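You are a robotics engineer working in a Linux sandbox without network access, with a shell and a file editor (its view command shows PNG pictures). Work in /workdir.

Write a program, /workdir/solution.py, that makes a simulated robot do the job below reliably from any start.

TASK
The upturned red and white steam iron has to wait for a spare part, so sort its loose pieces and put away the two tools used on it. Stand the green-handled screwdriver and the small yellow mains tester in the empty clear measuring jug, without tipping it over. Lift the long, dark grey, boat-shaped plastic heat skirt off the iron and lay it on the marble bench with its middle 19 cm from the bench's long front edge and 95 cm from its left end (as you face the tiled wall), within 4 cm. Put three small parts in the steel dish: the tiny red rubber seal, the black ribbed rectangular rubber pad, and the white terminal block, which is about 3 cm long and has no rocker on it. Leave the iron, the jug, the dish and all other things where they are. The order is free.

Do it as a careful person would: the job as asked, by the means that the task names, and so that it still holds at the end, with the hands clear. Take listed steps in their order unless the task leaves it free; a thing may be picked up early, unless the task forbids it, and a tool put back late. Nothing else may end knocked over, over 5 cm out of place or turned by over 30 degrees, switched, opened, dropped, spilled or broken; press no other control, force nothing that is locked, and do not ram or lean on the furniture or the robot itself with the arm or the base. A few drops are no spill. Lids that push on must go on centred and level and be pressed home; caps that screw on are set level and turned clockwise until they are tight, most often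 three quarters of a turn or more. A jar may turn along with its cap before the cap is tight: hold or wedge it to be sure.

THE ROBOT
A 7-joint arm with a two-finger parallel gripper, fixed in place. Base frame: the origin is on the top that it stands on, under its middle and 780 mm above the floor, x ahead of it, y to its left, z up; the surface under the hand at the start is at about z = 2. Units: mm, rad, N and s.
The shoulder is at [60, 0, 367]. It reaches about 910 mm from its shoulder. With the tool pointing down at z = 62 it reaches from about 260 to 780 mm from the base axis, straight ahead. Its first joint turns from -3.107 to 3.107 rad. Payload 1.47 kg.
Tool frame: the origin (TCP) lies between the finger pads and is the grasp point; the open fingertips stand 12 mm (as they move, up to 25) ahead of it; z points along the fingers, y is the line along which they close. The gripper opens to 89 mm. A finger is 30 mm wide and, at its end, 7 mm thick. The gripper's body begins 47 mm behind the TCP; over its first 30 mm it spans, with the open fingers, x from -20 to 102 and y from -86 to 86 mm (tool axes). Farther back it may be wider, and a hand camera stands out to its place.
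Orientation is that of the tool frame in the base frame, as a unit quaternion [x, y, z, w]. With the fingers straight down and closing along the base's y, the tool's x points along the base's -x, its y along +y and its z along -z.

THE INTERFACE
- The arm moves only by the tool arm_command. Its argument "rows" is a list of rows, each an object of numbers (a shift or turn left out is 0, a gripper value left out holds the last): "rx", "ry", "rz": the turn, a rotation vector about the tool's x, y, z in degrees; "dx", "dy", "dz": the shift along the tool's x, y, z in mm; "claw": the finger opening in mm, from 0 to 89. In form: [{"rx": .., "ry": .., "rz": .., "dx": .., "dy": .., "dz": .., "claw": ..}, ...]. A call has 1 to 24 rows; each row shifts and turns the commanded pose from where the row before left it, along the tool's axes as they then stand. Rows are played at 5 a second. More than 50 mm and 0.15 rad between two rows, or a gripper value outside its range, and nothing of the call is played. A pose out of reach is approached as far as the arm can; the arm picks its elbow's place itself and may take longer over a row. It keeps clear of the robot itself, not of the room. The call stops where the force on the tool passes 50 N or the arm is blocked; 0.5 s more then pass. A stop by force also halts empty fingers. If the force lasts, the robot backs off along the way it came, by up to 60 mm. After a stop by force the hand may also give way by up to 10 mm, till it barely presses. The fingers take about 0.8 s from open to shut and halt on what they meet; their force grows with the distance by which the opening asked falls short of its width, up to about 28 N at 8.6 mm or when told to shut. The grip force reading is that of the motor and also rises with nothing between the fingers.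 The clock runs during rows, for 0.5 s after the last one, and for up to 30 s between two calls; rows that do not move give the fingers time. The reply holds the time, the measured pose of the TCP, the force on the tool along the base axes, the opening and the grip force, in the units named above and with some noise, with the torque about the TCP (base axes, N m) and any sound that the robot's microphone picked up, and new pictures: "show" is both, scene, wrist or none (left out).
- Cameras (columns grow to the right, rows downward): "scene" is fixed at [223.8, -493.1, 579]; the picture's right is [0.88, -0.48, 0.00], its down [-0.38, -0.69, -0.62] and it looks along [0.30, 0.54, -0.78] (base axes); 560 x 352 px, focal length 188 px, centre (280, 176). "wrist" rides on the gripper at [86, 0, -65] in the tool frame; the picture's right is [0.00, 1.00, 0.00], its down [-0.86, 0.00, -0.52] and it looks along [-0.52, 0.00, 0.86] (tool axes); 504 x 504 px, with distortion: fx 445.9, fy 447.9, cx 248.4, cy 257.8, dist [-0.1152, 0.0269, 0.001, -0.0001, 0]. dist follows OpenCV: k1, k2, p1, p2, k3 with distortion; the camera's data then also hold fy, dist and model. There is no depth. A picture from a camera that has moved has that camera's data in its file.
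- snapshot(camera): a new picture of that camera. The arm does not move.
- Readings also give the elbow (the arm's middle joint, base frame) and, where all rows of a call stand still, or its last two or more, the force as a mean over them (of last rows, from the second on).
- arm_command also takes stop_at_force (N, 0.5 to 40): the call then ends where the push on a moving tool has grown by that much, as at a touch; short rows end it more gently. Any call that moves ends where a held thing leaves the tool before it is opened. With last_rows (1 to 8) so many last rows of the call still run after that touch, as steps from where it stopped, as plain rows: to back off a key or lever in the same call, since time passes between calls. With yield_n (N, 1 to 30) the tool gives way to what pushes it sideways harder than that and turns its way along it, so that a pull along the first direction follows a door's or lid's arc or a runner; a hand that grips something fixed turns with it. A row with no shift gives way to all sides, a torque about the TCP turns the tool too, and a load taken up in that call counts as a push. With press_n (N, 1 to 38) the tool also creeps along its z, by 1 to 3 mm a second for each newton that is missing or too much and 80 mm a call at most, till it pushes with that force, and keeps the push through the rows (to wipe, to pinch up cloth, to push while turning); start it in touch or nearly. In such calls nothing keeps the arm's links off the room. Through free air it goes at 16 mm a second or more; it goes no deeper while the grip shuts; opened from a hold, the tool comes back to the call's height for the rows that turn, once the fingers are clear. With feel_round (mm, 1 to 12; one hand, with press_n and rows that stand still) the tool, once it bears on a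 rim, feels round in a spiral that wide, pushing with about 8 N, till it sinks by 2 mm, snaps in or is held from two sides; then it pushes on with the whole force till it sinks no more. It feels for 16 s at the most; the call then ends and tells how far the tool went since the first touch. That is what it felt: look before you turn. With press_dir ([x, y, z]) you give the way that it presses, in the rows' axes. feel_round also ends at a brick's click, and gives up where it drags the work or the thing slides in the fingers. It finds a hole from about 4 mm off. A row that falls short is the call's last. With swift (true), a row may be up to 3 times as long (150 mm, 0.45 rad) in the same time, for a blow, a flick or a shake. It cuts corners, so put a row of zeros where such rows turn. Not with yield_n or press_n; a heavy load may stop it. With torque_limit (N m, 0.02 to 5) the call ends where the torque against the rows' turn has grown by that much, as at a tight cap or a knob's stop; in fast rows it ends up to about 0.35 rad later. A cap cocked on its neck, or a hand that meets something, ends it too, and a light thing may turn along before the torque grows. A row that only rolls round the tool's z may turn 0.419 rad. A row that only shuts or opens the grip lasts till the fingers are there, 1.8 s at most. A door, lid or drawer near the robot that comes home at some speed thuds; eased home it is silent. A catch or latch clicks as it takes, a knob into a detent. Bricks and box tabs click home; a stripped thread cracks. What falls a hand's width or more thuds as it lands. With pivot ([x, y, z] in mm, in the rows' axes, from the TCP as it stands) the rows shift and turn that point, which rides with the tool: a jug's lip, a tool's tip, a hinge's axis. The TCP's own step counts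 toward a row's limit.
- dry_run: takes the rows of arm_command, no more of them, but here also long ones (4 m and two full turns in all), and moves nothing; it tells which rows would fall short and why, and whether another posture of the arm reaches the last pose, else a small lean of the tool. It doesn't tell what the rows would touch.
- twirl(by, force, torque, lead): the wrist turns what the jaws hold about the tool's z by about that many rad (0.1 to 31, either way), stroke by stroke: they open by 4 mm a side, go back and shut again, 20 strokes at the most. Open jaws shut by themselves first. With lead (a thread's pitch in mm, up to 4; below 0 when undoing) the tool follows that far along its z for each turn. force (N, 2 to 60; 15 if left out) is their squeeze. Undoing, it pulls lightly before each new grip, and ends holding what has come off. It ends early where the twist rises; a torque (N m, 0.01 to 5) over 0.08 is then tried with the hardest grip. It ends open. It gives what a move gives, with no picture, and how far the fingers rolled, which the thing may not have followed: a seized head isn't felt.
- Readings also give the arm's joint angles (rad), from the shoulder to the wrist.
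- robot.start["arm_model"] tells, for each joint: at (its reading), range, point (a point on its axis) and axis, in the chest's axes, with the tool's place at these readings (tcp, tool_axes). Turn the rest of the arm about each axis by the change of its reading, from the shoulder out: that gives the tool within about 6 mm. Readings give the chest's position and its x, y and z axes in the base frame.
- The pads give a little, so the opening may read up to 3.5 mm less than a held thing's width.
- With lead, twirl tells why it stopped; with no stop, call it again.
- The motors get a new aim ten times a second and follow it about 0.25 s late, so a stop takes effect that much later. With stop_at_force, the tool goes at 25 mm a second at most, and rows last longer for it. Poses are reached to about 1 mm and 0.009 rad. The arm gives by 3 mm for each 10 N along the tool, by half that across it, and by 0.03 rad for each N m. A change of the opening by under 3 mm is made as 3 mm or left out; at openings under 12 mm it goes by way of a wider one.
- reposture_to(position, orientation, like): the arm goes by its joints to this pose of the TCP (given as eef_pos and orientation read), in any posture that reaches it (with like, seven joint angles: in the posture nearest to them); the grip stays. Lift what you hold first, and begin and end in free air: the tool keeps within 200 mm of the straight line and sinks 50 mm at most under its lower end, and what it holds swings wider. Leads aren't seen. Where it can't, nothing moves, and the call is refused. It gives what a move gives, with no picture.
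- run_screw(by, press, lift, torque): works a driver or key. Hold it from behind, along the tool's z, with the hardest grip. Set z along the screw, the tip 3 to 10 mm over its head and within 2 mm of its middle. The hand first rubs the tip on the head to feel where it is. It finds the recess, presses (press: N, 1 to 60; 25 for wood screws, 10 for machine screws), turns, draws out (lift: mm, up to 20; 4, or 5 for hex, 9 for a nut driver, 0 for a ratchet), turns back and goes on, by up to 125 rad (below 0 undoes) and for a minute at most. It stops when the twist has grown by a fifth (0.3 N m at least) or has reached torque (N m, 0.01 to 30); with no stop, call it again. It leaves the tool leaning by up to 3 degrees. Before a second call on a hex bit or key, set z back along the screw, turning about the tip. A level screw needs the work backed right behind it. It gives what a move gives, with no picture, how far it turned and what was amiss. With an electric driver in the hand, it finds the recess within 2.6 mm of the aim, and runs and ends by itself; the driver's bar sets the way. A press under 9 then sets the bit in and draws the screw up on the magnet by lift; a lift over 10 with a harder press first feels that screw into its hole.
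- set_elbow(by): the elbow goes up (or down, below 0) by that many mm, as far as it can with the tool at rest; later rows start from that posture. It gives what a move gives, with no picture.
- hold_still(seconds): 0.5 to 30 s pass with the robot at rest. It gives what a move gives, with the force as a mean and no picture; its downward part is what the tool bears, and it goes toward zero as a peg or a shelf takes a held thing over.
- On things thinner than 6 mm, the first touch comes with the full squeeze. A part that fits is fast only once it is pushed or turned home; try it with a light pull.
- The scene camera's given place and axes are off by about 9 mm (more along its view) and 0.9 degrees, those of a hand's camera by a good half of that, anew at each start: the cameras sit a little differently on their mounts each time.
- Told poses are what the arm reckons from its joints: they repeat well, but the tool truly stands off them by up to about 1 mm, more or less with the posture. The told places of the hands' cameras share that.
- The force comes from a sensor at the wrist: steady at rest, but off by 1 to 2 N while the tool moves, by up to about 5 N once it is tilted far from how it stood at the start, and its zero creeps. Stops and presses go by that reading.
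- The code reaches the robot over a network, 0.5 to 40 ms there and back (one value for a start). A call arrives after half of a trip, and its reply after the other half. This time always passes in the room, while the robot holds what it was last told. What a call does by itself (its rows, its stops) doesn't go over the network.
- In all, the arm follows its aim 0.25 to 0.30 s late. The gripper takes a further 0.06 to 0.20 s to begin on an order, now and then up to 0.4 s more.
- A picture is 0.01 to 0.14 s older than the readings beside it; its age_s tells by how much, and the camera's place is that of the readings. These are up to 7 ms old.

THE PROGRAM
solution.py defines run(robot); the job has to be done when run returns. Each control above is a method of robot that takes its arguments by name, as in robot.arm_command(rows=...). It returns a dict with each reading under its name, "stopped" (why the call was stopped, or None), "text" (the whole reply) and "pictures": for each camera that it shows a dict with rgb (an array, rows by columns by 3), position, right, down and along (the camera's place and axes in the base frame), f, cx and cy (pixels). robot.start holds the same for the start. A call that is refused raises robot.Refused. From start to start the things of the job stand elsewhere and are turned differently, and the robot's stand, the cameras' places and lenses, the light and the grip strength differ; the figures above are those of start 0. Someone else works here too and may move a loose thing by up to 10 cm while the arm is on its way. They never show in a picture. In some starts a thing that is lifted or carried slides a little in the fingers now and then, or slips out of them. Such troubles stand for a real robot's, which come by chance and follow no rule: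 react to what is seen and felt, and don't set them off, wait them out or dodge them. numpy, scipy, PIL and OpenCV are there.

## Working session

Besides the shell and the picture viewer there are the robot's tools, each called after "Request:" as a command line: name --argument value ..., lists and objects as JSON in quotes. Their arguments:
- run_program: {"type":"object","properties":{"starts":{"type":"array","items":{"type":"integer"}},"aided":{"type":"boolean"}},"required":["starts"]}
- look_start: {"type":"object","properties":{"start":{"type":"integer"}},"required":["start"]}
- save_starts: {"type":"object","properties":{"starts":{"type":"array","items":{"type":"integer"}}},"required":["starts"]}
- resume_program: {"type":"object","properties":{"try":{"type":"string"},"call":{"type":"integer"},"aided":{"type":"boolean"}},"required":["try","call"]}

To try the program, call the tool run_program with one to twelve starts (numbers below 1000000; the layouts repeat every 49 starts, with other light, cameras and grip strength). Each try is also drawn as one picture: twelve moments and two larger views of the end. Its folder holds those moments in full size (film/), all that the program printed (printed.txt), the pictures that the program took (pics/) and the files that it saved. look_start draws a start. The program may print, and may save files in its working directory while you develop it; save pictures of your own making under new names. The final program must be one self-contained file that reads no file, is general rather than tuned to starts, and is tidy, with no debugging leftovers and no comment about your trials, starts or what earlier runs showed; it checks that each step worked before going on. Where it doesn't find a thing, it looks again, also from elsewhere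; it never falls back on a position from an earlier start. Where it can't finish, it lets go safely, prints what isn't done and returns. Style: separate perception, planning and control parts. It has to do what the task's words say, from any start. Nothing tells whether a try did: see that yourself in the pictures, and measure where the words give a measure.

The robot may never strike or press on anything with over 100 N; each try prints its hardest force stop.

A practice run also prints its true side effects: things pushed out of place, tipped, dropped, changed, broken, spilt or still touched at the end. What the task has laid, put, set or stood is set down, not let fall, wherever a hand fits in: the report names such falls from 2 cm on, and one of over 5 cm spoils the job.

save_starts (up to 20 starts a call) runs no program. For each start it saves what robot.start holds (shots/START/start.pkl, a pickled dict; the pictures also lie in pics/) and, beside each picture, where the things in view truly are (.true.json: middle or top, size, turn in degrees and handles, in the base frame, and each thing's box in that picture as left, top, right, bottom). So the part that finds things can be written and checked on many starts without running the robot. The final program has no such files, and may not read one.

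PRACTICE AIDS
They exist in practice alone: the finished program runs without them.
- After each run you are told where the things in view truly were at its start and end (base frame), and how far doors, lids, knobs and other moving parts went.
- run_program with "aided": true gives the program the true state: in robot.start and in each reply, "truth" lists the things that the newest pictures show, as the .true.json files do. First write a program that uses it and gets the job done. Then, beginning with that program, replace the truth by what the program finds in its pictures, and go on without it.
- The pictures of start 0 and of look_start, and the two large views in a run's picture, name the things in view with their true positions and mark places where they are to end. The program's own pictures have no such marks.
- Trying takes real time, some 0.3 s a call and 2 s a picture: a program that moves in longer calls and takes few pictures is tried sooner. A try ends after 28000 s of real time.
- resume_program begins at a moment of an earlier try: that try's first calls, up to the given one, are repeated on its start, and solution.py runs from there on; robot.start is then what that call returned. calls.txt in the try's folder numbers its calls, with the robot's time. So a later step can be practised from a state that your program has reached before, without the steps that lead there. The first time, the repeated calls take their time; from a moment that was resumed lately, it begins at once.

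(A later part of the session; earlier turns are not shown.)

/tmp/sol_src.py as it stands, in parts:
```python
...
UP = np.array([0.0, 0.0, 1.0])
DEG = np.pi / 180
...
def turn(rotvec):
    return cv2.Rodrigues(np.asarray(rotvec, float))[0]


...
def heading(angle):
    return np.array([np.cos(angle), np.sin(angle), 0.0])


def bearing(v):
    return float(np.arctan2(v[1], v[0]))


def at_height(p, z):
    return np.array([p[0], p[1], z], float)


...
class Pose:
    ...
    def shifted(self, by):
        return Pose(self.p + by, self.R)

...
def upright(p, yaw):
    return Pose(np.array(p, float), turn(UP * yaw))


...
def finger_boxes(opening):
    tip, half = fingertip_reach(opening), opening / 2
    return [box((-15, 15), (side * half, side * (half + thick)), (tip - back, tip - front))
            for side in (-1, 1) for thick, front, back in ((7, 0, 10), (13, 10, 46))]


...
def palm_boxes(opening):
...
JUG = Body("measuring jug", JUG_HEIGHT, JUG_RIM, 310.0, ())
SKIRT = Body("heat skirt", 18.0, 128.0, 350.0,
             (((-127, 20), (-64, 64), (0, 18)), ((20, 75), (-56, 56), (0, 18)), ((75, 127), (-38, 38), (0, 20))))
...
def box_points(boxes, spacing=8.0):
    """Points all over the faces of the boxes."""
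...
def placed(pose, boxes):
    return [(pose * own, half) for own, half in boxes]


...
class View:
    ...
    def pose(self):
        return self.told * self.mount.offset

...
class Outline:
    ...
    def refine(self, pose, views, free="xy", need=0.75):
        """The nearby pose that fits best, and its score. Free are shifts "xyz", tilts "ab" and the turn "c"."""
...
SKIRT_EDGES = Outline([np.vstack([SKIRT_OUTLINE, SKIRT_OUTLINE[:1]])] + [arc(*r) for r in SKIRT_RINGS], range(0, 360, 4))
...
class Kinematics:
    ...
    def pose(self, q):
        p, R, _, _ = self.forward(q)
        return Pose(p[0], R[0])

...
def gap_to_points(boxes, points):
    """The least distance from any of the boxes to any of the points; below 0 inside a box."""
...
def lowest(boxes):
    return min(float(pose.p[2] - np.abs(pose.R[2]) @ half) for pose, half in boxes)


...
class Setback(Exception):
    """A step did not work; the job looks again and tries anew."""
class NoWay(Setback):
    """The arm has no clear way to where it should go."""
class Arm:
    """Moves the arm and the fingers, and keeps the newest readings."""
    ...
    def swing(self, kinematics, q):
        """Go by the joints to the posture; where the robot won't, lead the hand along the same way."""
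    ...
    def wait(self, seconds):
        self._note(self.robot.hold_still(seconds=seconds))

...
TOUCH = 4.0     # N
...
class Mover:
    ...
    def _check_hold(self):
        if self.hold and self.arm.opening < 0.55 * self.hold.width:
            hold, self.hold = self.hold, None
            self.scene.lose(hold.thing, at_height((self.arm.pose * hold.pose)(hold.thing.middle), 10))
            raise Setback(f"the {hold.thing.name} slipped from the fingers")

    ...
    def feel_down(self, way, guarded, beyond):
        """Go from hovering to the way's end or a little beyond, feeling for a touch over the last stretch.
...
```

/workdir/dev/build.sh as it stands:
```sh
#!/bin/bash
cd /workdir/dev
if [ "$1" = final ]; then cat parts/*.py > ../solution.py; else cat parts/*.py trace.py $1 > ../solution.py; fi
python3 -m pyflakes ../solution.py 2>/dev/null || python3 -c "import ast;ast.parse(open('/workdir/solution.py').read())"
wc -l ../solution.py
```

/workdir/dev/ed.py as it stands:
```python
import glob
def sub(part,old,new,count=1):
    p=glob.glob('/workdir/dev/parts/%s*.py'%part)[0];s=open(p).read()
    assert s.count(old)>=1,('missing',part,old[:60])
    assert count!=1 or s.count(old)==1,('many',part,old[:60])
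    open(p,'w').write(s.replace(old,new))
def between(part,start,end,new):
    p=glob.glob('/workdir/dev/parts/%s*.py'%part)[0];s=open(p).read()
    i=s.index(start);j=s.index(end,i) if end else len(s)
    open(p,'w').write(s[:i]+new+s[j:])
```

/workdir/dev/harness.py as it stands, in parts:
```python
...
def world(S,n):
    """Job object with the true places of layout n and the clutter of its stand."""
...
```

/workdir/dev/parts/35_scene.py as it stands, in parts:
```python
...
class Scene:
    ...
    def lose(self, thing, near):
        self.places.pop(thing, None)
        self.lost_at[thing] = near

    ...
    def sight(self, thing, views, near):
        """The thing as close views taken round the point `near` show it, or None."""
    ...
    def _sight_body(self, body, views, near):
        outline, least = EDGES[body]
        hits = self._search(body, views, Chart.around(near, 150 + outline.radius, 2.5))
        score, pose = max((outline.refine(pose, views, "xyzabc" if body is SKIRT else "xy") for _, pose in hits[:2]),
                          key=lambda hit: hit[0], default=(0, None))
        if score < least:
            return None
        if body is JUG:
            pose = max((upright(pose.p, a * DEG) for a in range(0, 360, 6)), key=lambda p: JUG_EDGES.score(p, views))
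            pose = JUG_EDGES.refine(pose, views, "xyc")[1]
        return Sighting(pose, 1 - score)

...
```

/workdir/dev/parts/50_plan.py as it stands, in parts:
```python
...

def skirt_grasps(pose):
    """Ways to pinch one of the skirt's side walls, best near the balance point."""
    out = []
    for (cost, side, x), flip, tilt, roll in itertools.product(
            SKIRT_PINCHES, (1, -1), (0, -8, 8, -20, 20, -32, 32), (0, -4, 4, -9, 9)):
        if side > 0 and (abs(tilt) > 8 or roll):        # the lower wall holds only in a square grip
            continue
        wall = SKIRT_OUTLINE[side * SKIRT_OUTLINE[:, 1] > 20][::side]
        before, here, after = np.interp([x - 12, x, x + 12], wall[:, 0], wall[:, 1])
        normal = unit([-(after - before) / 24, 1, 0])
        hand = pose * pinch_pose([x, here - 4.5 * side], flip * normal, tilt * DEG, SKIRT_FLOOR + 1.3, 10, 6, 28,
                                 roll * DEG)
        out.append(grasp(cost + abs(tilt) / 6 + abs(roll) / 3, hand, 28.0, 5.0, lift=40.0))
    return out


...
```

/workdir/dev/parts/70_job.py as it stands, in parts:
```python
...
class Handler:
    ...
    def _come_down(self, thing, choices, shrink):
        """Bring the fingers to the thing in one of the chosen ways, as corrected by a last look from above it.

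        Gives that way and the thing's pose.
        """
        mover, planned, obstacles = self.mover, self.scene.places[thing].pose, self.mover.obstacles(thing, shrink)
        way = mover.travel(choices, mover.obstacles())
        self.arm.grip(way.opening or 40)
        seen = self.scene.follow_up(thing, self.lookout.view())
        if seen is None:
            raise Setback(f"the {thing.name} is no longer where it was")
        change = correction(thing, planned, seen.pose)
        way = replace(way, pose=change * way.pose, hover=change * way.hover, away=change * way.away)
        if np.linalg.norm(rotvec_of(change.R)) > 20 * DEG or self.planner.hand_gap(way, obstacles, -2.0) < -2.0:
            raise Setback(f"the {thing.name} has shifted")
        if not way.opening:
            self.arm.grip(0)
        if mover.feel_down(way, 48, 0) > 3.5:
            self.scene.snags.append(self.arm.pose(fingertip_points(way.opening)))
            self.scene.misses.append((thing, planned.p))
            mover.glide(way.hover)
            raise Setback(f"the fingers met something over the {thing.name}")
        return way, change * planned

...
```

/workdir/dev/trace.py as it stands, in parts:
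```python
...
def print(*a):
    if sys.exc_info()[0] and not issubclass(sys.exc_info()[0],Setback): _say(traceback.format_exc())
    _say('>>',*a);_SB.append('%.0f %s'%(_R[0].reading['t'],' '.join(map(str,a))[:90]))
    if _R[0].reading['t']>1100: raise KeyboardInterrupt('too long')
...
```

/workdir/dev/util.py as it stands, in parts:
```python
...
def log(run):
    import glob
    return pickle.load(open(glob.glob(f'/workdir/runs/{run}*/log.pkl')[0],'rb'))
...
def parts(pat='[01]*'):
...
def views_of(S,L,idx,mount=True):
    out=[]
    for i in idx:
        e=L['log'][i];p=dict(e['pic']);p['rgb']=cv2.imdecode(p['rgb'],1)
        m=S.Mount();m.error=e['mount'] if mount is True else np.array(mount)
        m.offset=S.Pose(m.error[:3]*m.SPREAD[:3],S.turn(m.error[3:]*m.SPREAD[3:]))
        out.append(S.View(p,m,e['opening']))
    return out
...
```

Request:
resume_program --try "027_start33" --call 77

```text
start 33: the program ran to its end; ended at 119 s after 8 calls; force stops 0; side effects: none; picture: runs/028_start33/film.png
truly, at the start (base frame, mm): green screwdriver middle [393.0, 70.0, 17.0], turned 90.0 degrees; measuring jug middle [843.0, -75.0, 75.0], turned 0.0 degrees; yellow mains tester middle [675.0, -71.0, 9.0], turned 0.0 degrees; iron heat skirt middle [534.0, 332.0, 161.0], turned 147.0 degrees; bench front strip top [650.0, -243.0, 0.0], turned 0.0 degrees; red steam seal middle [679.0, 50.0, 6.0], turned -154.0 degrees; steel parts dish middle [510.0, -20.0, 23.0], turned 0.0 degrees; black ribbed rubber pad middle [471.0, -336.0, 6.0], turned 71.0 degrees; terminal block middle [729.0, 42.0, 8.0], turned -17.0 degrees; skirt's neutral contact middle [599.0, 266.0, 153.0], slid to -0.0 (shut 0.0, open 2.0); bit case lid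 middle [400.0, 229.0, 39.0], turned to -0.0 degrees (shut 0.0, open 165.0); large fibre router back antenna middle [370.0, 424.0, 90.0], turned to 17.7 degrees (shut 18.0, open 95.0); skirt's live contact middle [620.0, 300.0, 153.0], slid to -0.0 (shut 0.0, open 2.0); screwdriver bit case middle [392.0, 226.0, 30.0], turned 27.0 degrees; small screw middle [454.0, 194.0, 29.0], turned -150.0 degrees; black cord clamp middle [467.0, 250.0, 29.0], turned 41.0 degrees
truly, at the end (base frame, mm): green screwdriver middle [393.0, 70.0, 17.0], turned 90.0 degrees; measuring jug middle [843.0, -75.0, 75.0], turned 0.0 degrees; yellow mains tester middle [675.0, -71.0, 9.0], turned 0.0 degrees; iron heat skirt middle [534.0, 331.0, 161.0], turned 147.0 degrees; bench front strip top [650.0, -243.0, 0.0], turned 0.0 degrees; steel parts dish middle [510.0, -20.0, 23.0], turned 0.0 degrees; black ribbed rubber pad middle [530.0, -17.0, 22.0], turned 90.0 degrees; skirt's live contact middle [620.0, 299.0, 153.0], slid to -0.0 (shut 0.0, open 2.0); steam iron housing middle [566.0, 351.0, 87.0], turned 156.0 degrees; braided iron cord middle [544.0, 347.0, 45.0]; wrapped wire coil middle [641.0, 508.0, 88.0], turned 0.0 degrees; ceramic bead middle [664.0, 406.0, 29.0], turned 47.0 degrees; ceramic bead middle [684.0, 406.0, 29.0], turned 12.0 degrees; iron plug middle [435.0, 386.0, 46.0], turned -124.0 degrees; round modem antenna middle [435.0, 554.0, 143.0], turned to 85.1 degrees (shut 85.0, open 95.0); large fibre router back antenna middle [370.0, 424.0, 90.0], turned to 17.7 degrees (shut 18.0, open 95.0)
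truly, parts that move: skirt's neutral contact slides from 0 (shut) to 2 (open) mm: -0 at the start, -0 to -0 on the way, -0 at the end; bit case lid turns from 0 (shut) to 165 (open) degrees: -0 at the start, -0 to -0 on the way, -0 at the end; large fibre router back antenna turns from 18 (shut) to 95 (open) degrees: 17.7 at the start, 17.7 to 17.7 on the way, 17.7 at the end; skirt's live contact slides from 0 (shut) to 2 (open) mm: -0 at the start, -0 to -0 on the way, -0 at the end; round modem antenna turns from 85 (shut) to 95 (open) degrees: 85.1 at the start, 85.1 to 85.1 on the way, 85.1 at the end; steel terminal screw turns from 0 (shut) to 1080 (open) degrees: 0 at the start, 0 to 0 on the way, 0 at the end; brass terminal screw turns from 0 (shut) to 1080 (open) degrees: 360 at the start, 360 to 360 on the way, 360 at the end
[(4.4, 26.8), (5, None, -0.9, 26.8, 4.4), (10, 'ng left the tool; th', 0.2, 22.3, 0.0), (15, 'ng left the tool; th', -0.3, 22.2, 0.0), (20, None, -0.2, 22.2, 0.0), (25, None, -0.1, 22.1, 0.0), (30, None, -0.4, 21.9, 0.0), (35, None, 0.0, 21.6, 0.0), (40, None, -0.7, 21.9, 0.0)]
```

```bash
cd /workdir/runs; for f in 0{17,18,19,20,21,22,24,27}_*/trace.txt; do grep -B3 ">>.*slipped" $f | awk -v f=${f%/*} '/holds w/{h=1} /down p/{h=0} /slipped/{print f, $1, $(NF-4), (h?"carry":"lift"); h=0}'; done | tr '\n' ';'
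```

```text
017_start2 63 pad carry;017_start2 149 seal lift;021_start66 394 skirt lift;024_start150 182 tester lift;024_start150 303 screwdriver lift;024_start154 177 tester lift;024_start157 331 skirt carry;027_start15 109 skirt lift;027_start17 133 skirt carry;027_start18 117 skirt carry;027_start22 152 skirt carry;027_start29 119 skirt carry;027_start30 133 skirt carry;027_start33 113 skirt lift;027_start33 141 skirt carry;027_start33 165 skirt lift;027_start36 63 pad carry;027_start36 174 skirt carry;
```

```bash
cd /workdir/dev; export OMP_NUM_THREADS=1 OPENBLAS_NUM_THREADS=1; python - <<'E'
from ed import *
between('70','    def _check_hold(self):','    def feel_down','''    def _checked(self, stop):
        """Passes on what a move was stopped by, after making sure that the load is still held as it was."""
        slipped = stop is not None and "left the tool" in stop
        hold = self.hold
        if hold and (slipped or self.arm.opening < 0.55 * hold.width):
            self.arm.wait(0.7)
            if self.arm.opening < 1.0:
                self.hold = None
                self.scene.lose(hold.thing, at_height((self.arm.pose * hold.pose)(hold.thing.middle), 10))
                raise Setback(f"the {hold.thing.name} slipped from the fingers")
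            if self.arm.opening < 0.55 * hold.width:
                hold.width = self.arm.opening
                raise Setback(f"the {hold.thing.name} has slid in the fingers")
        return None if slipped else stop

    def glide(self, goal, speed=120.0, guard=None):
        return self._checked(self.arm.glide(goal, speed, guard))

    def _hand(self):
        opening = self.arm.opening
        return placed(self.arm.pose, finger_boxes(opening) + palm_boxes(opening) + (self.hold.load if self.hold else []))

    def _follow(self, route, stride=0.8):
        """Go through the route's postures in short legs, so that the arm keeps to it; tells whether it did."""
        for a, b in zip(route, route[1:]):
            legs = np.linspace(a, b, int(np.abs(b - a).max() / stride) + 2)
            for last, q in zip(legs, legs[1:]):
                stop = self._checked(self.arm.swing(self.kinematics, q))
                if stop:
                    touching = box_points(self._hand(), 15)
                    self.arm.swing(self.kinematics, last)
                    hand = self._hand()
                    self.scene.bumps.append(touching[[gap_to_points(hand, [point]) > 15 for point in touching]])
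                    raise Setback(f"the arm was stopped on its way ({stop})")
                if np.abs(self.arm.q - q).max() > 0.35:
                    return False
        return True

    def travel(self, choices, obstacles):
        """Go to the hovering pose of the first of the chosen ways that has a clear route; gives that way.

        Where no route leads out from a low place, the hand first rises.
        """
        load = self.hold.load if self.hold else ()
        for _ in range(3):
            for margin, way in itertools.product((14.0, 5.0), choices):
                route = self.planner.route(self.arm.q, way.q, obstacles, self.arm.opening, load, margin)
                if route and self._follow(route):
                    return way
            if not choices or lowest(self._hand()) > 200 or self.glide(self.arm.pose.shifted(60 * UP), guard=3 * TOUCH):
                break
        raise NoWay("there is no clear way to go")

''')
E
grep -n "def views_of" -A8 util.py | head -12; cat > t27.py <<'E'
from harness import *
import itertools
S=parts('[0-7]*')
j,k=world(S,17);sc=j.scene
L=pickle.load(open('/workdir/runs/027_start17/log.pkl','rb'))
def sh(s,p): return '%.2f (%.0f %.0f %.0f) yaw %.0f tilt %.0f'%(s,*p([0,0,13]),S.bearing(p.R[:,0])/S.DEG,np.degrees(np.arccos(p.R[2,2])))
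for a in (22,25,28,32,35):
    V=views_of(S,L,[a,a+1]);T=L['log'][a]['truth']['iron heat skirt']
    t=time.time();s=sc.sight(S.SKIRT,V,np.array([585,-55,50.]))
    print(T['centre'],T['yaw'],T['tilt'],'|',sh(1-s.misfit,s.pose),'%.1fs'%(time.time()-t))
    t=time.time();r=[]
    for az,z in itertools.product(range(0,360,60),(15,50)):
        p=S.Pose(S.at_height(s.pose.p,z),S.turn(S.heading(az*S.DEG)*18*S.DEG)@S.upright((0,0,0),S.bearing(s.pose.R[:,0])).R)
        r.append(S.SKIRT_EDGES.refine(p,V,'xyzabc'))
    r.sort(key=lambda h:-h[0]);print('   ',' | '.join(sh(*h) for h in r[:3]),'%.1fs'%(time.time()-t))
E
python t27.py
```

```text
58:def views_of(S,L,idx,mount=True):
59-    out=[]
60-    for i in idx:
61-        e=L['log'][i];p=dict(e['pic']);p['rgb']=cv2.imdecode(p['rgb'],1)
62-        m=S.Mount();m.error=e['mount'] if mount is True else np.array(mount)
63-        m.offset=S.Pose(m.error[:3]*m.SPREAD[:3],S.turn(m.error[3:]*m.SPREAD[3:]))
64-        out.append(S.View(p,m,e['opening']))
65-    return out
66-def survey_idx(L):
[586.0, -59.0, 48.0] 70.0 15 | 0.47 (586 -52 19) yaw 69 tilt 11 2.2s
    0.83 (587 -59 44) yaw 70 tilt 15 | 0.80 (587 -59 46) yaw 70 tilt 15 | 0.78 (586 -58 45) yaw 70 tilt 13 2.1s
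[585.0, -55.0, 49.0] 67.0 15 | 0.46 (590 -50 8) yaw 66 tilt 12 2.3s
    0.86 (588 -54 45) yaw 68 tilt 17 | 0.85 (587 -54 46) yaw 67 tilt 16 | 0.85 (587 -54 46) yaw 67 tilt 16 2.6s
[585.0, -55.0, 49.0] 67.0 15 | 0.41 (593 -50 -10) yaw 63 tilt 7 2.4s
    0.87 (587 -55 46) yaw 67 tilt 16 | 0.87 (587 -55 46) yaw 67 tilt 17 | 0.87 (587 -55 46) yaw 67 tilt 16 2.4s
[584.0, -58.0, 49.0] 67.0 15 | 0.53 (587 -55 25) yaw 67 tilt 18 2.3s
    0.83 (587 -58 45) yaw 68 tilt 17 | 0.82 (587 -58 45) yaw 68 tilt 18 | 0.79 (584 -56 47) yaw 66 tilt 13 2.6s
[584.0, -58.0, 49.0] 67.0 15 | 0.59 (585 -57 30) yaw 68 tilt 24 2.4s
    0.82 (587 -58 45) yaw 68 tilt 17 | 0.82 (587 -58 46) yaw 68 tilt 17 | 0.80 (585 -56 46) yaw 66 tilt 13 2.5s
```

```bash
cd /workdir/dev; export OMP_NUM_THREADS=1 OPENBLAS_NUM_THREADS=1; python - <<'E'
from ed import *
sub('35','''        if score < least:
            return None
        if body is JUG:''','''        if body is SKIRT and hits and score < 0.72:       # it may lie aslant on something
            level = upright(at_height(pose.p, max(pose.p[2], 0)), bearing(pose.R[:, 0]))
            seeds = [pose] + [Pose(level.p + rise * UP, turn(heading(azimuth * DEG) * slant * DEG) @ level.R)
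                              for azimuth in range(0, 360, 60) for slant, rise in ((18, 5), (18, 40), (36, 40))]
            score, pose = max((outline.refine(seed, views, "xyzabc") for seed in seeds), key=lambda hit: hit[0])
        if score < least:
            return None
        if body is JUG:''')
sub('50','''def skirt_grasps(pose):''','''def skirt_grasps(pose):''')
E
python t27.py | grep -v "^   "; ./build.sh e12.py
```

```text
[586.0, -59.0, 48.0] 70.0 15 | 0.83 (587 -59 44) yaw 70 tilt 15 5.5s
[585.0, -55.0, 49.0] 67.0 15 | 0.86 (588 -54 45) yaw 68 tilt 18 6.0s
[585.0, -55.0, 49.0] 67.0 15 | 0.87 (587 -55 46) yaw 67 tilt 16 5.7s
[584.0, -58.0, 49.0] 67.0 15 | 0.84 (586 -58 45) yaw 67 tilt 15 5.4s
[584.0, -58.0, 49.0] 67.0 15 | 0.82 (587 -58 45) yaw 68 tilt 17 5.3s
2306 ../solution.py
```

Request:
run_program --starts '[15,17,36]' --aided true

```text
start 15: the program ran to its end; ended at 165 s after 114 calls; force stops 0; side effects: none; picture: runs/029_start15/film.png
truly, at the start (base frame, mm): green screwdriver middle [443.0, 70.0, 17.0], turned 90.0 degrees; measuring jug middle [893.0, -75.0, 75.0], turned 0.0 degrees; yellow mains tester middle [725.0, -71.0, 9.0], turned 0.0 degrees; iron heat skirt middle [584.0, 332.0, 161.0], turned 147.0 degrees; bench front strip top [700.0, -243.0, 0.0], turned 0.0 degrees; red steam seal middle [749.0, 120.0, 6.0], turned -36.0 degrees; steel parts dish middle [580.0, -47.0, 23.0], turned 92.0 degrees; black ribbed rubber pad middle [584.0, -281.0, 6.0], turned -172.0 degrees; terminal block middle [769.0, 62.0, 8.0], turned -61.0 degrees; skirt's neutral contact middle [649.0, 266.0, 153.0], slid to -0.0 (shut 0.0, open 2.0); large fibre router back antenna middle [420.0, 424.0, 90.0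], turned to 17.7 degrees (shut 18.0, open 95.0); skirt's live contact middle [670.0, 300.0, 153.0], slid to -0.0 (shut 0.0, open 2.0); bit case lid middle [450.0, 229.0, 39.0], turned to -0.0 degrees (shut 0.0, open 165.0); steam iron housing middle [616.0, 351.0, 87.0], turned 156.0 degrees; round modem antenna middle [485.0, 554.0, 143.0], turned to 85.1 degrees (shut 85.0, open 95.0); screwdriver bit case middle [442.0, 226.0, 30.0], turned 27.0 degrees
truly, at the end (base frame, mm): green screwdriver middle [443.0, 70.0, 17.0], turned 90.0 degrees; measuring jug middle [893.0, -75.0, 75.0], turned 0.0 degrees; yellow mains tester middle [725.0, -71.0, 9.0], turned 0.0 degrees; iron heat skirt middle [603.0, -192.0, 13.0], turned 5.0 degrees; bench front strip top [700.0, -243.0, 0.0], turned 0.0 degrees; red steam seal middle [749.0, 120.0, 6.0], turned -36.0 degrees; steel parts dish middle [580.0, -47.0, 23.0], turned 92.0 degrees; black ribbed rubber pad middle [602.0, -48.0, 22.0], turned -90.0 degrees; terminal block middle [769.0, 62.0, 8.0], turned -61.0 degrees; skirt's neutral contact middle [511.0, -180.0, 5.0], slid to -0.0 (shut 0.0, open 2.0); skirt's live contact middle [515.0, -220.0, 5.0], slid to -0.0 (shut 0.0, open 2.0); iron heel cover middle [593.0, 192.0, 34.0], turned -101.0 degrees; iron soleplate middle [685.0, 163.0, 35.0], turned -123.0 degrees; bit case lid middle [450.0, 229.0, 39.0], turned to -0.0 degrees (shut 0.0, open 165.0); screwdriver bit case middle [442.0, 226.0, 30.0], turned 27.0 degrees; steam iron housing middle [616.0, 351.0, 87.0], turned 156.0 degrees
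truly, parts that move: skirt's neutral contact slides from 0 (shut) to 2 (open) mm: -0 at the start, -0 to -0 on the way, -0 at the end; large fibre router back antenna turns from 18 (shut) to 95 (open) degrees: 17.7 at the start, 17.7 to 17.7 on the way, 17.7 at the end; skirt's live contact slides from 0 (shut) to 2 (open) mm: -0 at the start, -0 to -0 on the way, -0 at the end; bit case lid turns from 0 (shut) to 165 (open) degrees: -0 at the start, -0 to -0 on the way, -0 at the end; round modem antenna turns from 85 (shut) to 95 (open) degrees: 85.1 at the start, 85.1 to 85.1 on the way, 85.1 at the end; steel terminal screw turns from 0 (shut) to 1080 (open) degrees: 0 at the start, 0 to 0 on the way, -0 at the end; pliers handle turns from 0 (shut) to 32 (open) degrees: 0 at the start, 0 to 0 on the way, 0 at the end; brass terminal screw turns from 0 (shut) to 1080 (open) degrees: 360 at the start, 360 to 360 on the way, 360 at the end
drop at 294.77
116 the heat skirt slipped from the fingers | 166 All is put away. cpu 29

start 17: the program ran to its end; ended at 295 s after 199 calls; force stops 0; side effects: none; picture: runs/029_start17/film.png
truly, at the start (base frame, mm): green screwdriver middle [363.0, 89.0, 17.0], turned 45.0 degrees; measuring jug middle [579.0, -331.0, 75.0], turned -45.0 degrees; yellow mains tester middle [463.0, -209.0, 9.0], turned -45.0 degrees; iron heat skirt middle [648.0, 175.0, 161.0], turned 102.0 degrees; bench front strip top [323.0, -313.0, 0.0], turned -45.0 degrees; red steam seal middle [515.0, -62.0, 6.0], turned -168.0 degrees; steel parts dish middle [382.0, -57.0, 23.0], turned -45.0 degrees; black ribbed rubber pad middle [532.0, -449.0, 6.0], turned 6.0 degrees; terminal block middle [602.0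, -87.0, 8.0], turned 6.0 degrees; skirt's neutral contact middle [647.0, 83.0, 153.0], slid to -0.0 (shut 0.0, open 2.0); skirt's live contact middle [686.0, 92.0, 153.0], slid to -0.0 (shut 0.0, open 2.0); large fibre router back antenna middle [597.0, 356.0, 90.0], turned to 17.7 degrees (shut 18.0, open 95.0); bit case lid middle [480.0, 197.0, 39.0], turned to -0.0 degrees (shut 0.0, open 165.0); screwdriver bit case middle [472.0, 201.0, 30.0], turned -18.0 degrees; steam iron housing middle [684.0, 166.0, 87.0], turned 111.0 degrees; skirt screw middle [538.0, 313.0, 30.0], turned -150.0 degrees
truly, at the end (base frame, mm): green screwdriver middle [363.0, 89.0, 17.0], turned 45.0 degrees; measuring jug middle [579.0, -331.0, 75.0], turned -45.0 degrees; yellow mains tester middle [463.0, -209.0, 9.0], turned -45.0 degrees; iron heat skirt middle [286.0, -208.0, 13.0], turned 130.0 degrees; bench front strip top [323.0, -313.0, 0.0], turned -45.0 degrees; red steam seal middle [515.0, -62.0, 6.0], turned -168.0 degrees; steel parts dish middle [382.0, -57.0, 23.0], turned -45.0 degrees; black ribbed rubber pad middle [403.0, -56.0, 22.0], turned 90.0 degrees; terminal block middle [602.0, -87.0, 8.0], turned 6.0 degrees; iron heel cover middle [556.0, 70.0, 34.0], turned -67.0 degrees; iron soleplate middle [599.0, -15.0, 35.0], turned -168.0 degrees; small screw middle [494.0, 135.0, 29.0], turned 165.0 degrees; screwdriver bit case middle [472.0, 201.0, 30.0], turned -18.0 degrees; steam iron housing middle [687.0, 166.0, 87.0], turned 112.0 degrees
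truly, parts that move: skirt's neutral contact slides from 0 (shut) to 2 (open) mm: -0 at the start, -0 to -0 on the way, -0 at the end; skirt's live contact slides from 0 (shut) to 2 (open) mm: -0 at the start, -0 to -0 on the way, -0 at the end; large fibre router back antenna turns from 18 (shut) to 95 (open) degrees: 17.7 at the start, 17.7 to 17.7 on the way, 17.7 at the end; bit case lid turns from 0 (shut) to 165 (open) degrees: -0 at the start, -0 to -0 on the way, -0 at the end; round modem antenna turns from 85 (shut) to 95 (open) degrees: 85.1 at the start, 85.1 to 85.1 on the way, 85.1 at the end; steel terminal screw turns from 0 (shut) to 1080 (open) degrees: 0 at the start, 0 to 0 on the way, -0 at the end; brass terminal screw turns from 0 (shut) to 1080 (open) degrees: 360 at the start, 360 to 360 on the way, 360 at the end; top right small parts cabinet drawer slides from 0 (shut) to 125 (open) mm: 0 at the start, 0 to 0 on the way, 0 at the end
drop at 260.37
128 the heat skirt slipped from the fingers | 157 the heat skirt slipped from the fingers | 177 the heat skirt is no longer where it was | 205 the fingers met something over the heat skirt | 235 the fingers met something over the heat skirt | 279 the heat skirt slipped from the fingers | 295 All is put away. cpu 62

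start 36: the program ran to its end; ended at 172 s after 123 calls; force stops 0; side effects: none; picture: runs/029_start36/film.png
truly, at the start (base frame, mm): green screwdriver middle [193.0, 320.0, 17.0], turned 90.0 degrees; measuring jug middle [643.0, 175.0, 75.0], turned 0.0 degrees; yellow mains tester middle [475.0, 179.0, 9.0], turned 0.0 degrees; iron heat skirt middle [334.0, 582.0, 161.0], turned 147.0 degrees; bench front strip top [450.0, 7.0, 0.0], turned 0.0 degrees; red steam seal middle [415.0, 318.0, 6.0], turned 16.0 degrees; steel parts dish middle [310.0, 230.0, 23.0], turned 0.0 degrees; black ribbed rubber pad middle [347.0, 62.0, 6.0], turned -73.0 degrees; terminal block middle [534.0, 316.0, 8.0], turned 151.0 degrees
truly, at the end (base frame, mm): green screwdriver middle [193.0, 320.0, 17.0], turned 90.0 degrees; measuring jug middle [643.0, 175.0, 75.0], turned 0.0 degrees; yellow mains tester middle [475.0, 179.0, 9.0], turned 0.0 degrees; iron heat skirt middle [346.0, 62.0, 13.0], turned 176.0 degrees; bench front strip top [450.0, 7.0, 0.0], turned 0.0 degrees; red steam seal middle [415.0, 318.0, 6.0], turned 16.0 degrees; steel parts dish middle [310.0, 230.0, 23.0], turned 0.0 degrees; black ribbed rubber pad middle [324.0, 246.0, 22.0], turned -30.0 degrees; iron heel cover middle [343.0, 442.0, 34.0], turned 57.0 degrees; iron soleplate middle [435.0, 413.0, 35.0], turned -123.0 degrees; small screw middle [254.0, 444.0, 29.0], turned -150.0 degrees; bit case lid middle [200.0, 479.0, 39.0], turned to -0.0 degrees (shut 0.0, open 165.0); screwdriver bit case middle [192.0, 476.0, 30.0], turned 27.0 degrees; steam iron housing middle [366.0, 601.0, 87.0], turned 156.0 degrees
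truly, parts that move: skirt's neutral contact slides from 0 (shut) to 2 (open) mm: -0 at the start, -0 to -0 on the way, -0 at the end; skirt's live contact slides from 0 (shut) to 2 (open) mm: -0 at the start, -0 to -0 on the way, -0 at the end; bit case lid turns from 0 (shut) to 165 (open) degrees: -0 at the start, -0 to -0 on the way, -0 at the end; large fibre router back antenna turns from 18 (shut) to 95 (open) degrees: 17.7 at the start, 17.7 to 17.7 on the way, 17.7 at the end; steel terminal screw turns from 0 (shut) to 1080 (open) degrees: 0 at the start, 0 to 0 on the way, 0 at the end; brass terminal screw turns from 0 (shut) to 1080 (open) degrees: 360 at the start, 360 to 360.4 on the way, 360.4 at the end; pliers handle turns from 0 (shut) to 32 (open) degrees: 0 at the start, 0 to 0 on the way, 0 at the end; round modem antenna turns from 85 (shut) to 95 (open) degrees: 85.1 at the start, 85.1 to 85.1 on the way, 85.1 at the end
drop at 152.87
123 the heat skirt slipped from the fingers | 172 All is put away. cpu 33
```

```bash
cd /workdir/dev; awk '$1>=112' ../runs/029_start17/trace.txt | grep -v "skirt error\|no view\|grasps 0\|in dish\|steel dish" | sed 's/heat skirt//; s/the commanded pose is now the measured one//' | cut -c1-112; python - <<'E'
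from harness import *
L=pickle.load(open('/workdir/runs/029_start17/log.pkl','rb'))
k='iron heat skirt';last=None
for i,e in enumerate(L['log']):
    if k in e['truth']:
        t=e['truth'][k];s=(t['centre'],t['yaw'],t['tilt'])
        if s!=last: print(i,s,end=' ')
        last=s
E
```

```text
  120   follow #21: (647 176 150) 101° m0.13 ERR (-1 1) 
  125   down p(708 176 173) z(-9 -2 -100) x(-29 96 1) c4.0 q(15 59 0 39 0 87 -93) short 2.0 
  127   !! stop stopped in row 3: the held thing left the tool;  (708 176 212) f [0.0, 0.0, 0.0]
  128 >> the  slipped from the fingers
  135 sight  #23 x2: (649 177 149) 99° m0.23 ERR (1 1) 
  135   grasps 3 (0, 4.0, 0.3) 
  142   follow #24: (646 178 149) 100° m0.23 ERR (-2 2) 
  146   down p(706 176 175) z(-3 1 -100) x(-28 96 2) c3.0 q(15 49 -0 56 1 77 -91) short 0.7 
  149   holds w 4.4 
  157 >> the  slipped from the fingers
  163 sight  #26 x2: (618 -12 18) 58° m0.51 ERR (23 34) [5s]
  163   grasps 3 (0, 4.0, 0.3) 
  177   follow #27: None 
  177 >> the  is no longer where it was
  187 sight  #29 x2: (597 -42 36) 58° m0.15 ERR (2 4) [6s]
  187   grasps 3 (0, 4.0, 0.3) 
  198   follow #30: (596 -40 36) 58° m0.15 ERR (1 6) 
  204   down p(647 -68 58) z(2 29 -96) x(-39 -88 -28) c4.3 q(-13 40 -2 93 23 53 84) short 4.8 
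  205 >> the fingers met something over the 
  216 sight  #33 x2: (598 -42 36) 59° m0.13 ERR (2 5) [6s]
  216   grasps 3 (0, 4.0, 0.3) 
  229   follow #34: (595 -41 36) 58° m0.13 ERR (-1 6) 
  234   down p(617 -125 40) z(1 30 -95) x(52 81 26) c6.3 q(-18 41 -2 94 23 52 -94) short 18.8 
  235 >> the fingers met something over the 
  240 sight  #36 x2: (598 -42 36) 58° m0.12 ERR (2 5) [6s]
  240   grasps 3 (0, 4.0, 0.3) 
  254   follow #37: (599 -42 36) 59° m0.12 ERR (3 5) 
  259   down p(515 -77 54) z(1 30 -95) x(-46 -84 -27) c8.9 q(-14 21 -4 125 28 42 78) short 1.2 
  262   holds w 4.1 
  279 >> the  slipped from the fingers
  291 sight  #39 x2: (288 -207 -0) 130° m0.07 ERR (2 1) 
  295 >> All is put away.
  295 cpu 62 mount [ 0.1  0.  -1.1 -0.5  1.3  0.3]
0 ([648.0, 175.0, 161.0], 102.0, 0) 22 ([648.0, 176.0, 161.0], 100.0, 0) 25 ([595.0, -46.0, 52.0], 58.0, 16) 31 ([596.0, -47.0, 52.0], 58.0, 16) 38 ([286.0, -208.0, 13.0], 130.0, 0) 
```

```bash
cd /workdir/dev; cat > e10.py <<'E'

def run(robot):
    arm=Arm(robot);_R[0]=arm
    a=arm.pose;out=[(arm.opening,arm.reading['grip_force'])]
    for s in (3,5,6,7,8,9,10,11,12,14,16,20):
        st=arm.glide(a.shifted(s*UP),70.)
        out.append((s,bool(st),arm.reading['force'][2],arm.reading['grip_force'],arm.opening))
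    builtins.print(out)
E
./build.sh e10.py
```

```text
2288 ../solution.py
```

Request:
resume_program --try "027_start33" --call 77

```text
start 33: the program ran to its end; ended at 121 s after 12 calls; force stops 0; side effects: iron skirt is still touched; picture: runs/030_start33/film.png
truly, at the start (base frame, mm): green screwdriver middle [393.0, 70.0, 17.0], turned 90.0 degrees; measuring jug middle [843.0, -75.0, 75.0], turned 0.0 degrees; yellow mains tester middle [675.0, -71.0, 9.0], turned 0.0 degrees; iron heat skirt middle [534.0, 332.0, 161.0], turned 147.0 degrees; bench front strip top [650.0, -243.0, 0.0], turned 0.0 degrees; red steam seal middle [679.0, 50.0, 6.0], turned -154.0 degrees; steel parts dish middle [510.0, -20.0, 23.0], turned 0.0 degrees; black ribbed rubber pad middle [471.0, -336.0, 6.0], turned 71.0 degrees; terminal block middle [729.0, 42.0, 8.0], turned -17.0 degrees; skirt's neutral contact middle [599.0, 266.0, 153.0], slid to -0.0 (shut 0.0, open 2.0); bit case lid middle [400.0, 229.0, 39.0], turned to -0.0 degrees (shut 0.0, open 165.0); large fibre router back antenna middle [370.0, 424.0, 90.0], turned to 17.7 degrees (shut 18.0, open 95.0); skirt's live contact middle [620.0, 300.0, 153.0], slid to -0.0 (shut 0.0, open 2.0); screwdriver bit case middle [392.0, 226.0, 30.0], turned 27.0 degrees; small screw middle [454.0, 194.0, 29.0], turned -150.0 degrees; black cord clamp middle [467.0, 250.0, 29.0], turned 41.0 degrees
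truly, at the end (base frame, mm): green screwdriver middle [393.0, 70.0, 17.0], turned 90.0 degrees; measuring jug middle [843.0, -75.0, 75.0], turned 0.0 degrees; yellow mains tester middle [675.0, -71.0, 9.0], turned 0.0 degrees; iron heat skirt middle [533.0, 332.0, 179.0], turned 147.0 degrees; bench front strip top [650.0, -243.0, 0.0], turned 0.0 degrees; steel parts dish middle [510.0, -20.0, 23.0], turned 0.0 degrees; black ribbed rubber pad middle [530.0, -17.0, 22.0], turned 90.0 degrees; housing's live stud middle [636.0, 334.0, 145.0], slid to -0.0 (shut 0.0, open 2.0); skirt's live contact middle [619.0, 299.0, 172.0], slid to -0.0 (shut 0.0, open 2.0); steam iron housing middle [566.0, 351.0, 87.0], turned 156.0 degrees; braided iron cord middle [544.0, 347.0, 45.0]; wrapped wire coil middle [641.0, 508.0, 88.0], turned 0.0 degrees; ceramic bead middle [664.0, 406.0, 29.0], turned 47.0 degrees; ceramic bead middle [684.0, 406.0, 29.0], turned 12.0 degrees; iron plug middle [435.0, 386.0, 46.0], turned -124.0 degrees; cream grip shell middle [472.0, 506.0, 32.0], turned 0.0 degrees
truly, parts that move: skirt's neutral contact slides from 0 (shut) to 2 (open) mm: -0 at the start, -0 to -0 on the way, -0 at the end; bit case lid turns from 0 (shut) to 165 (open) degrees: -0 at the start, -0 to -0 on the way, -0 at the end; large fibre router back antenna turns from 18 (shut) to 95 (open) degrees: 17.7 at the start, 17.7 to 17.7 on the way, 17.7 at the end; skirt's live contact slides from 0 (shut) to 2 (open) mm: -0 at the start, -0 to -0 on the way, -0 at the end; round modem antenna turns from 85 (shut) to 95 (open) degrees: 85.1 at the start, 85.1 to 85.1 on the way, 85.1 at the end; housing's live stud slides from 0 (shut) to 2 (open) mm: -0 at the start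, -0 to -0 on the way, -0 at the end
[(4.4, 26.8), (3, False, 0.3, 26.9, 4.4), (5, False, -1.3, 26.3, 4.4), (6, False, -1.4, 25.8, 4.4), (7, False, -1.9, 26.1, 4.4), (8, False, -1.4, 26.3, 4.4), (9, False, -1.3, 25.7, 4.4), (10, False, -1.4, 26.0, 4.4), (11, False, -1.2, 25.9, 4.4), (12, False, -1.4, 26.7, 4.4), (14, False, -1.5, 26.4, 4.4), (16, False, -1.3, 26.1, 4.4), (20, False, -1.3, 26.4, 4.4)]
```

```bash
cd /workdir/dev; python - <<'E'
from ed import *
sub('70','''        if mover.feel_down(way, 48, 0) > 3.5:''','''        beyond, slack = (2, 6.5) if thing is SKIRT else (0, 3.5)        # the skirt's height is known less well
        if mover.feel_down(way, 48, beyond) > slack:''')
E
./build.sh; c(){ awk -v a=$2 -v b=$3 '$1>=a && $1<=b' ../runs/024_start$1/trace.txt | grep -v "skirt error\|no view\|in dish\|steel dish" | cut -c1-125; echo; }; c 151 200 235; c 157 218 252; c 159 85 290 | grep -v "grasps 0\|follow"
```

```text
2281 ../solution.py
  209   follow #26: (726 -71 9) -91° m0.43 ERR (1 -0) 
  214   down p(726 -18 31) z(-1 -57 -82) x(-1 -82 57) c4.6 q(12 65 2 58 -38 71 121) short 0.6 
  216   holds w 12.8 [13s]
  221 sight measuring jug #27 x1: (894 -75 2) 0° m0.49 ERR (1 0) 
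  221 >> there is no clear way to go
  230   down p(726 -18 31) z(-1 -57 -82) x(-1 -82 57) c4.6 q(12 65 2 58 -38 71 121) short 0.7 

  226   follow #30: (391 71 16) 0° m0.45 ERR (-2 1) 
  230   down p(316 71 30) z(34 -0 -94) x(94 -0 34) c6.0 q(-20 -4 30 166 -142 3 153) short 22.5 
  231 >> the fingers met something over the green screwdriver
  238 sight green #31 x1: (343 57 16) -1° m0.40 ERR (-2 1) 
  238   grasps 2 (0, 4.0, 0.3) 
  252   follow #32: (343 58 16) -0° m0.33 ERR (-2 2) 

   95   down p(606 73 38) z(0 0 -100) x(-67 75 0) c9.2 q(9 35 -1 109 1 36 -123) short 0.2 
   98   slid True 
  103 sight white #17 x1: (603 77 2) 9° m0.20 ERR (1 1) 
  121   down p(602 78 38) z(0 0 -100) x(99 -12 0) c8.4 q(8 35 -0 110 0 36 18) short 0.9 
  126   slid True 
  132 sight white #19 x1: (579 82 2) 9° m0.27 ERR (1 2) 
  147   down p(578 82 38) z(0 0 -100) x(87 -48 0) c8.6 q(9 31 -0 116 0 33 39) short 0.3 
  152   slid True 
  157 sight white #21 x1: (603 69 2) 8° m0.33 ERR (2 1) 
  171   down p(602 70 38) z(0 0 -100) x(77 -64 0) c8.8 q(7 35 -0 110 0 35 47) short 0.2 
  175   slid True 
  180 sight white #23 x1: (623 55 2) 9° m0.30 ERR (2 2) 
  180   grasps 3 (5, 0.5, 0.7) [5s]
  197   down p(622 57 30) z(-9 -15 -98) x(92 37 -14) c7.6 q(8 41 1 95 -11 51 -6) short 28.3 
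  198 >> the fingers met something over the white terminal block
  205 sight white #25 x1: (622 55 2) 9° m0.25 ERR (1 2) 
  217   down p(621 55 38) z(0 0 -100) x(88 -47 0) c6.5 q(6 37 -0 105 0 38 36) short 0.3 
  222   slid True 
  226 sight white #27 x1: (641 44 2) 10° m0.23 ERR (1 1) 
  226   grasps 3 (0, 4.0, 0.3) 
  240   down p(642 43 30) z(-16 7 -98) x(97 22 -14) c5.1 q(2 47 -1 84 6 58 -13) short 0.7 
  242   holds w 17.1 [7s]
  249   down p(538 -1 45) z(-14 11 -98) x(99 2 -14) c0.9 q(-1 30 -1 118 9 40 -10) short -0.3 
  259 sight red #31 x1: (706 84 2) 81° m0.51 ERR (1 1) 
  259   grasps 3 (0, 4.0, 0.3) 
  274   down p(707 82 29) z(-8 11 -99) x(58 -80 -14) c1.3 q(5 56 -1 68 8 60 54) short 0.3 
  277   holds w 13.2 
  285   down p(542 -40 44) z(-13 4 -99) x(96 -26 -14) c0.5 q(-5 30 -0 117 2 40 8) short -1.1 
```

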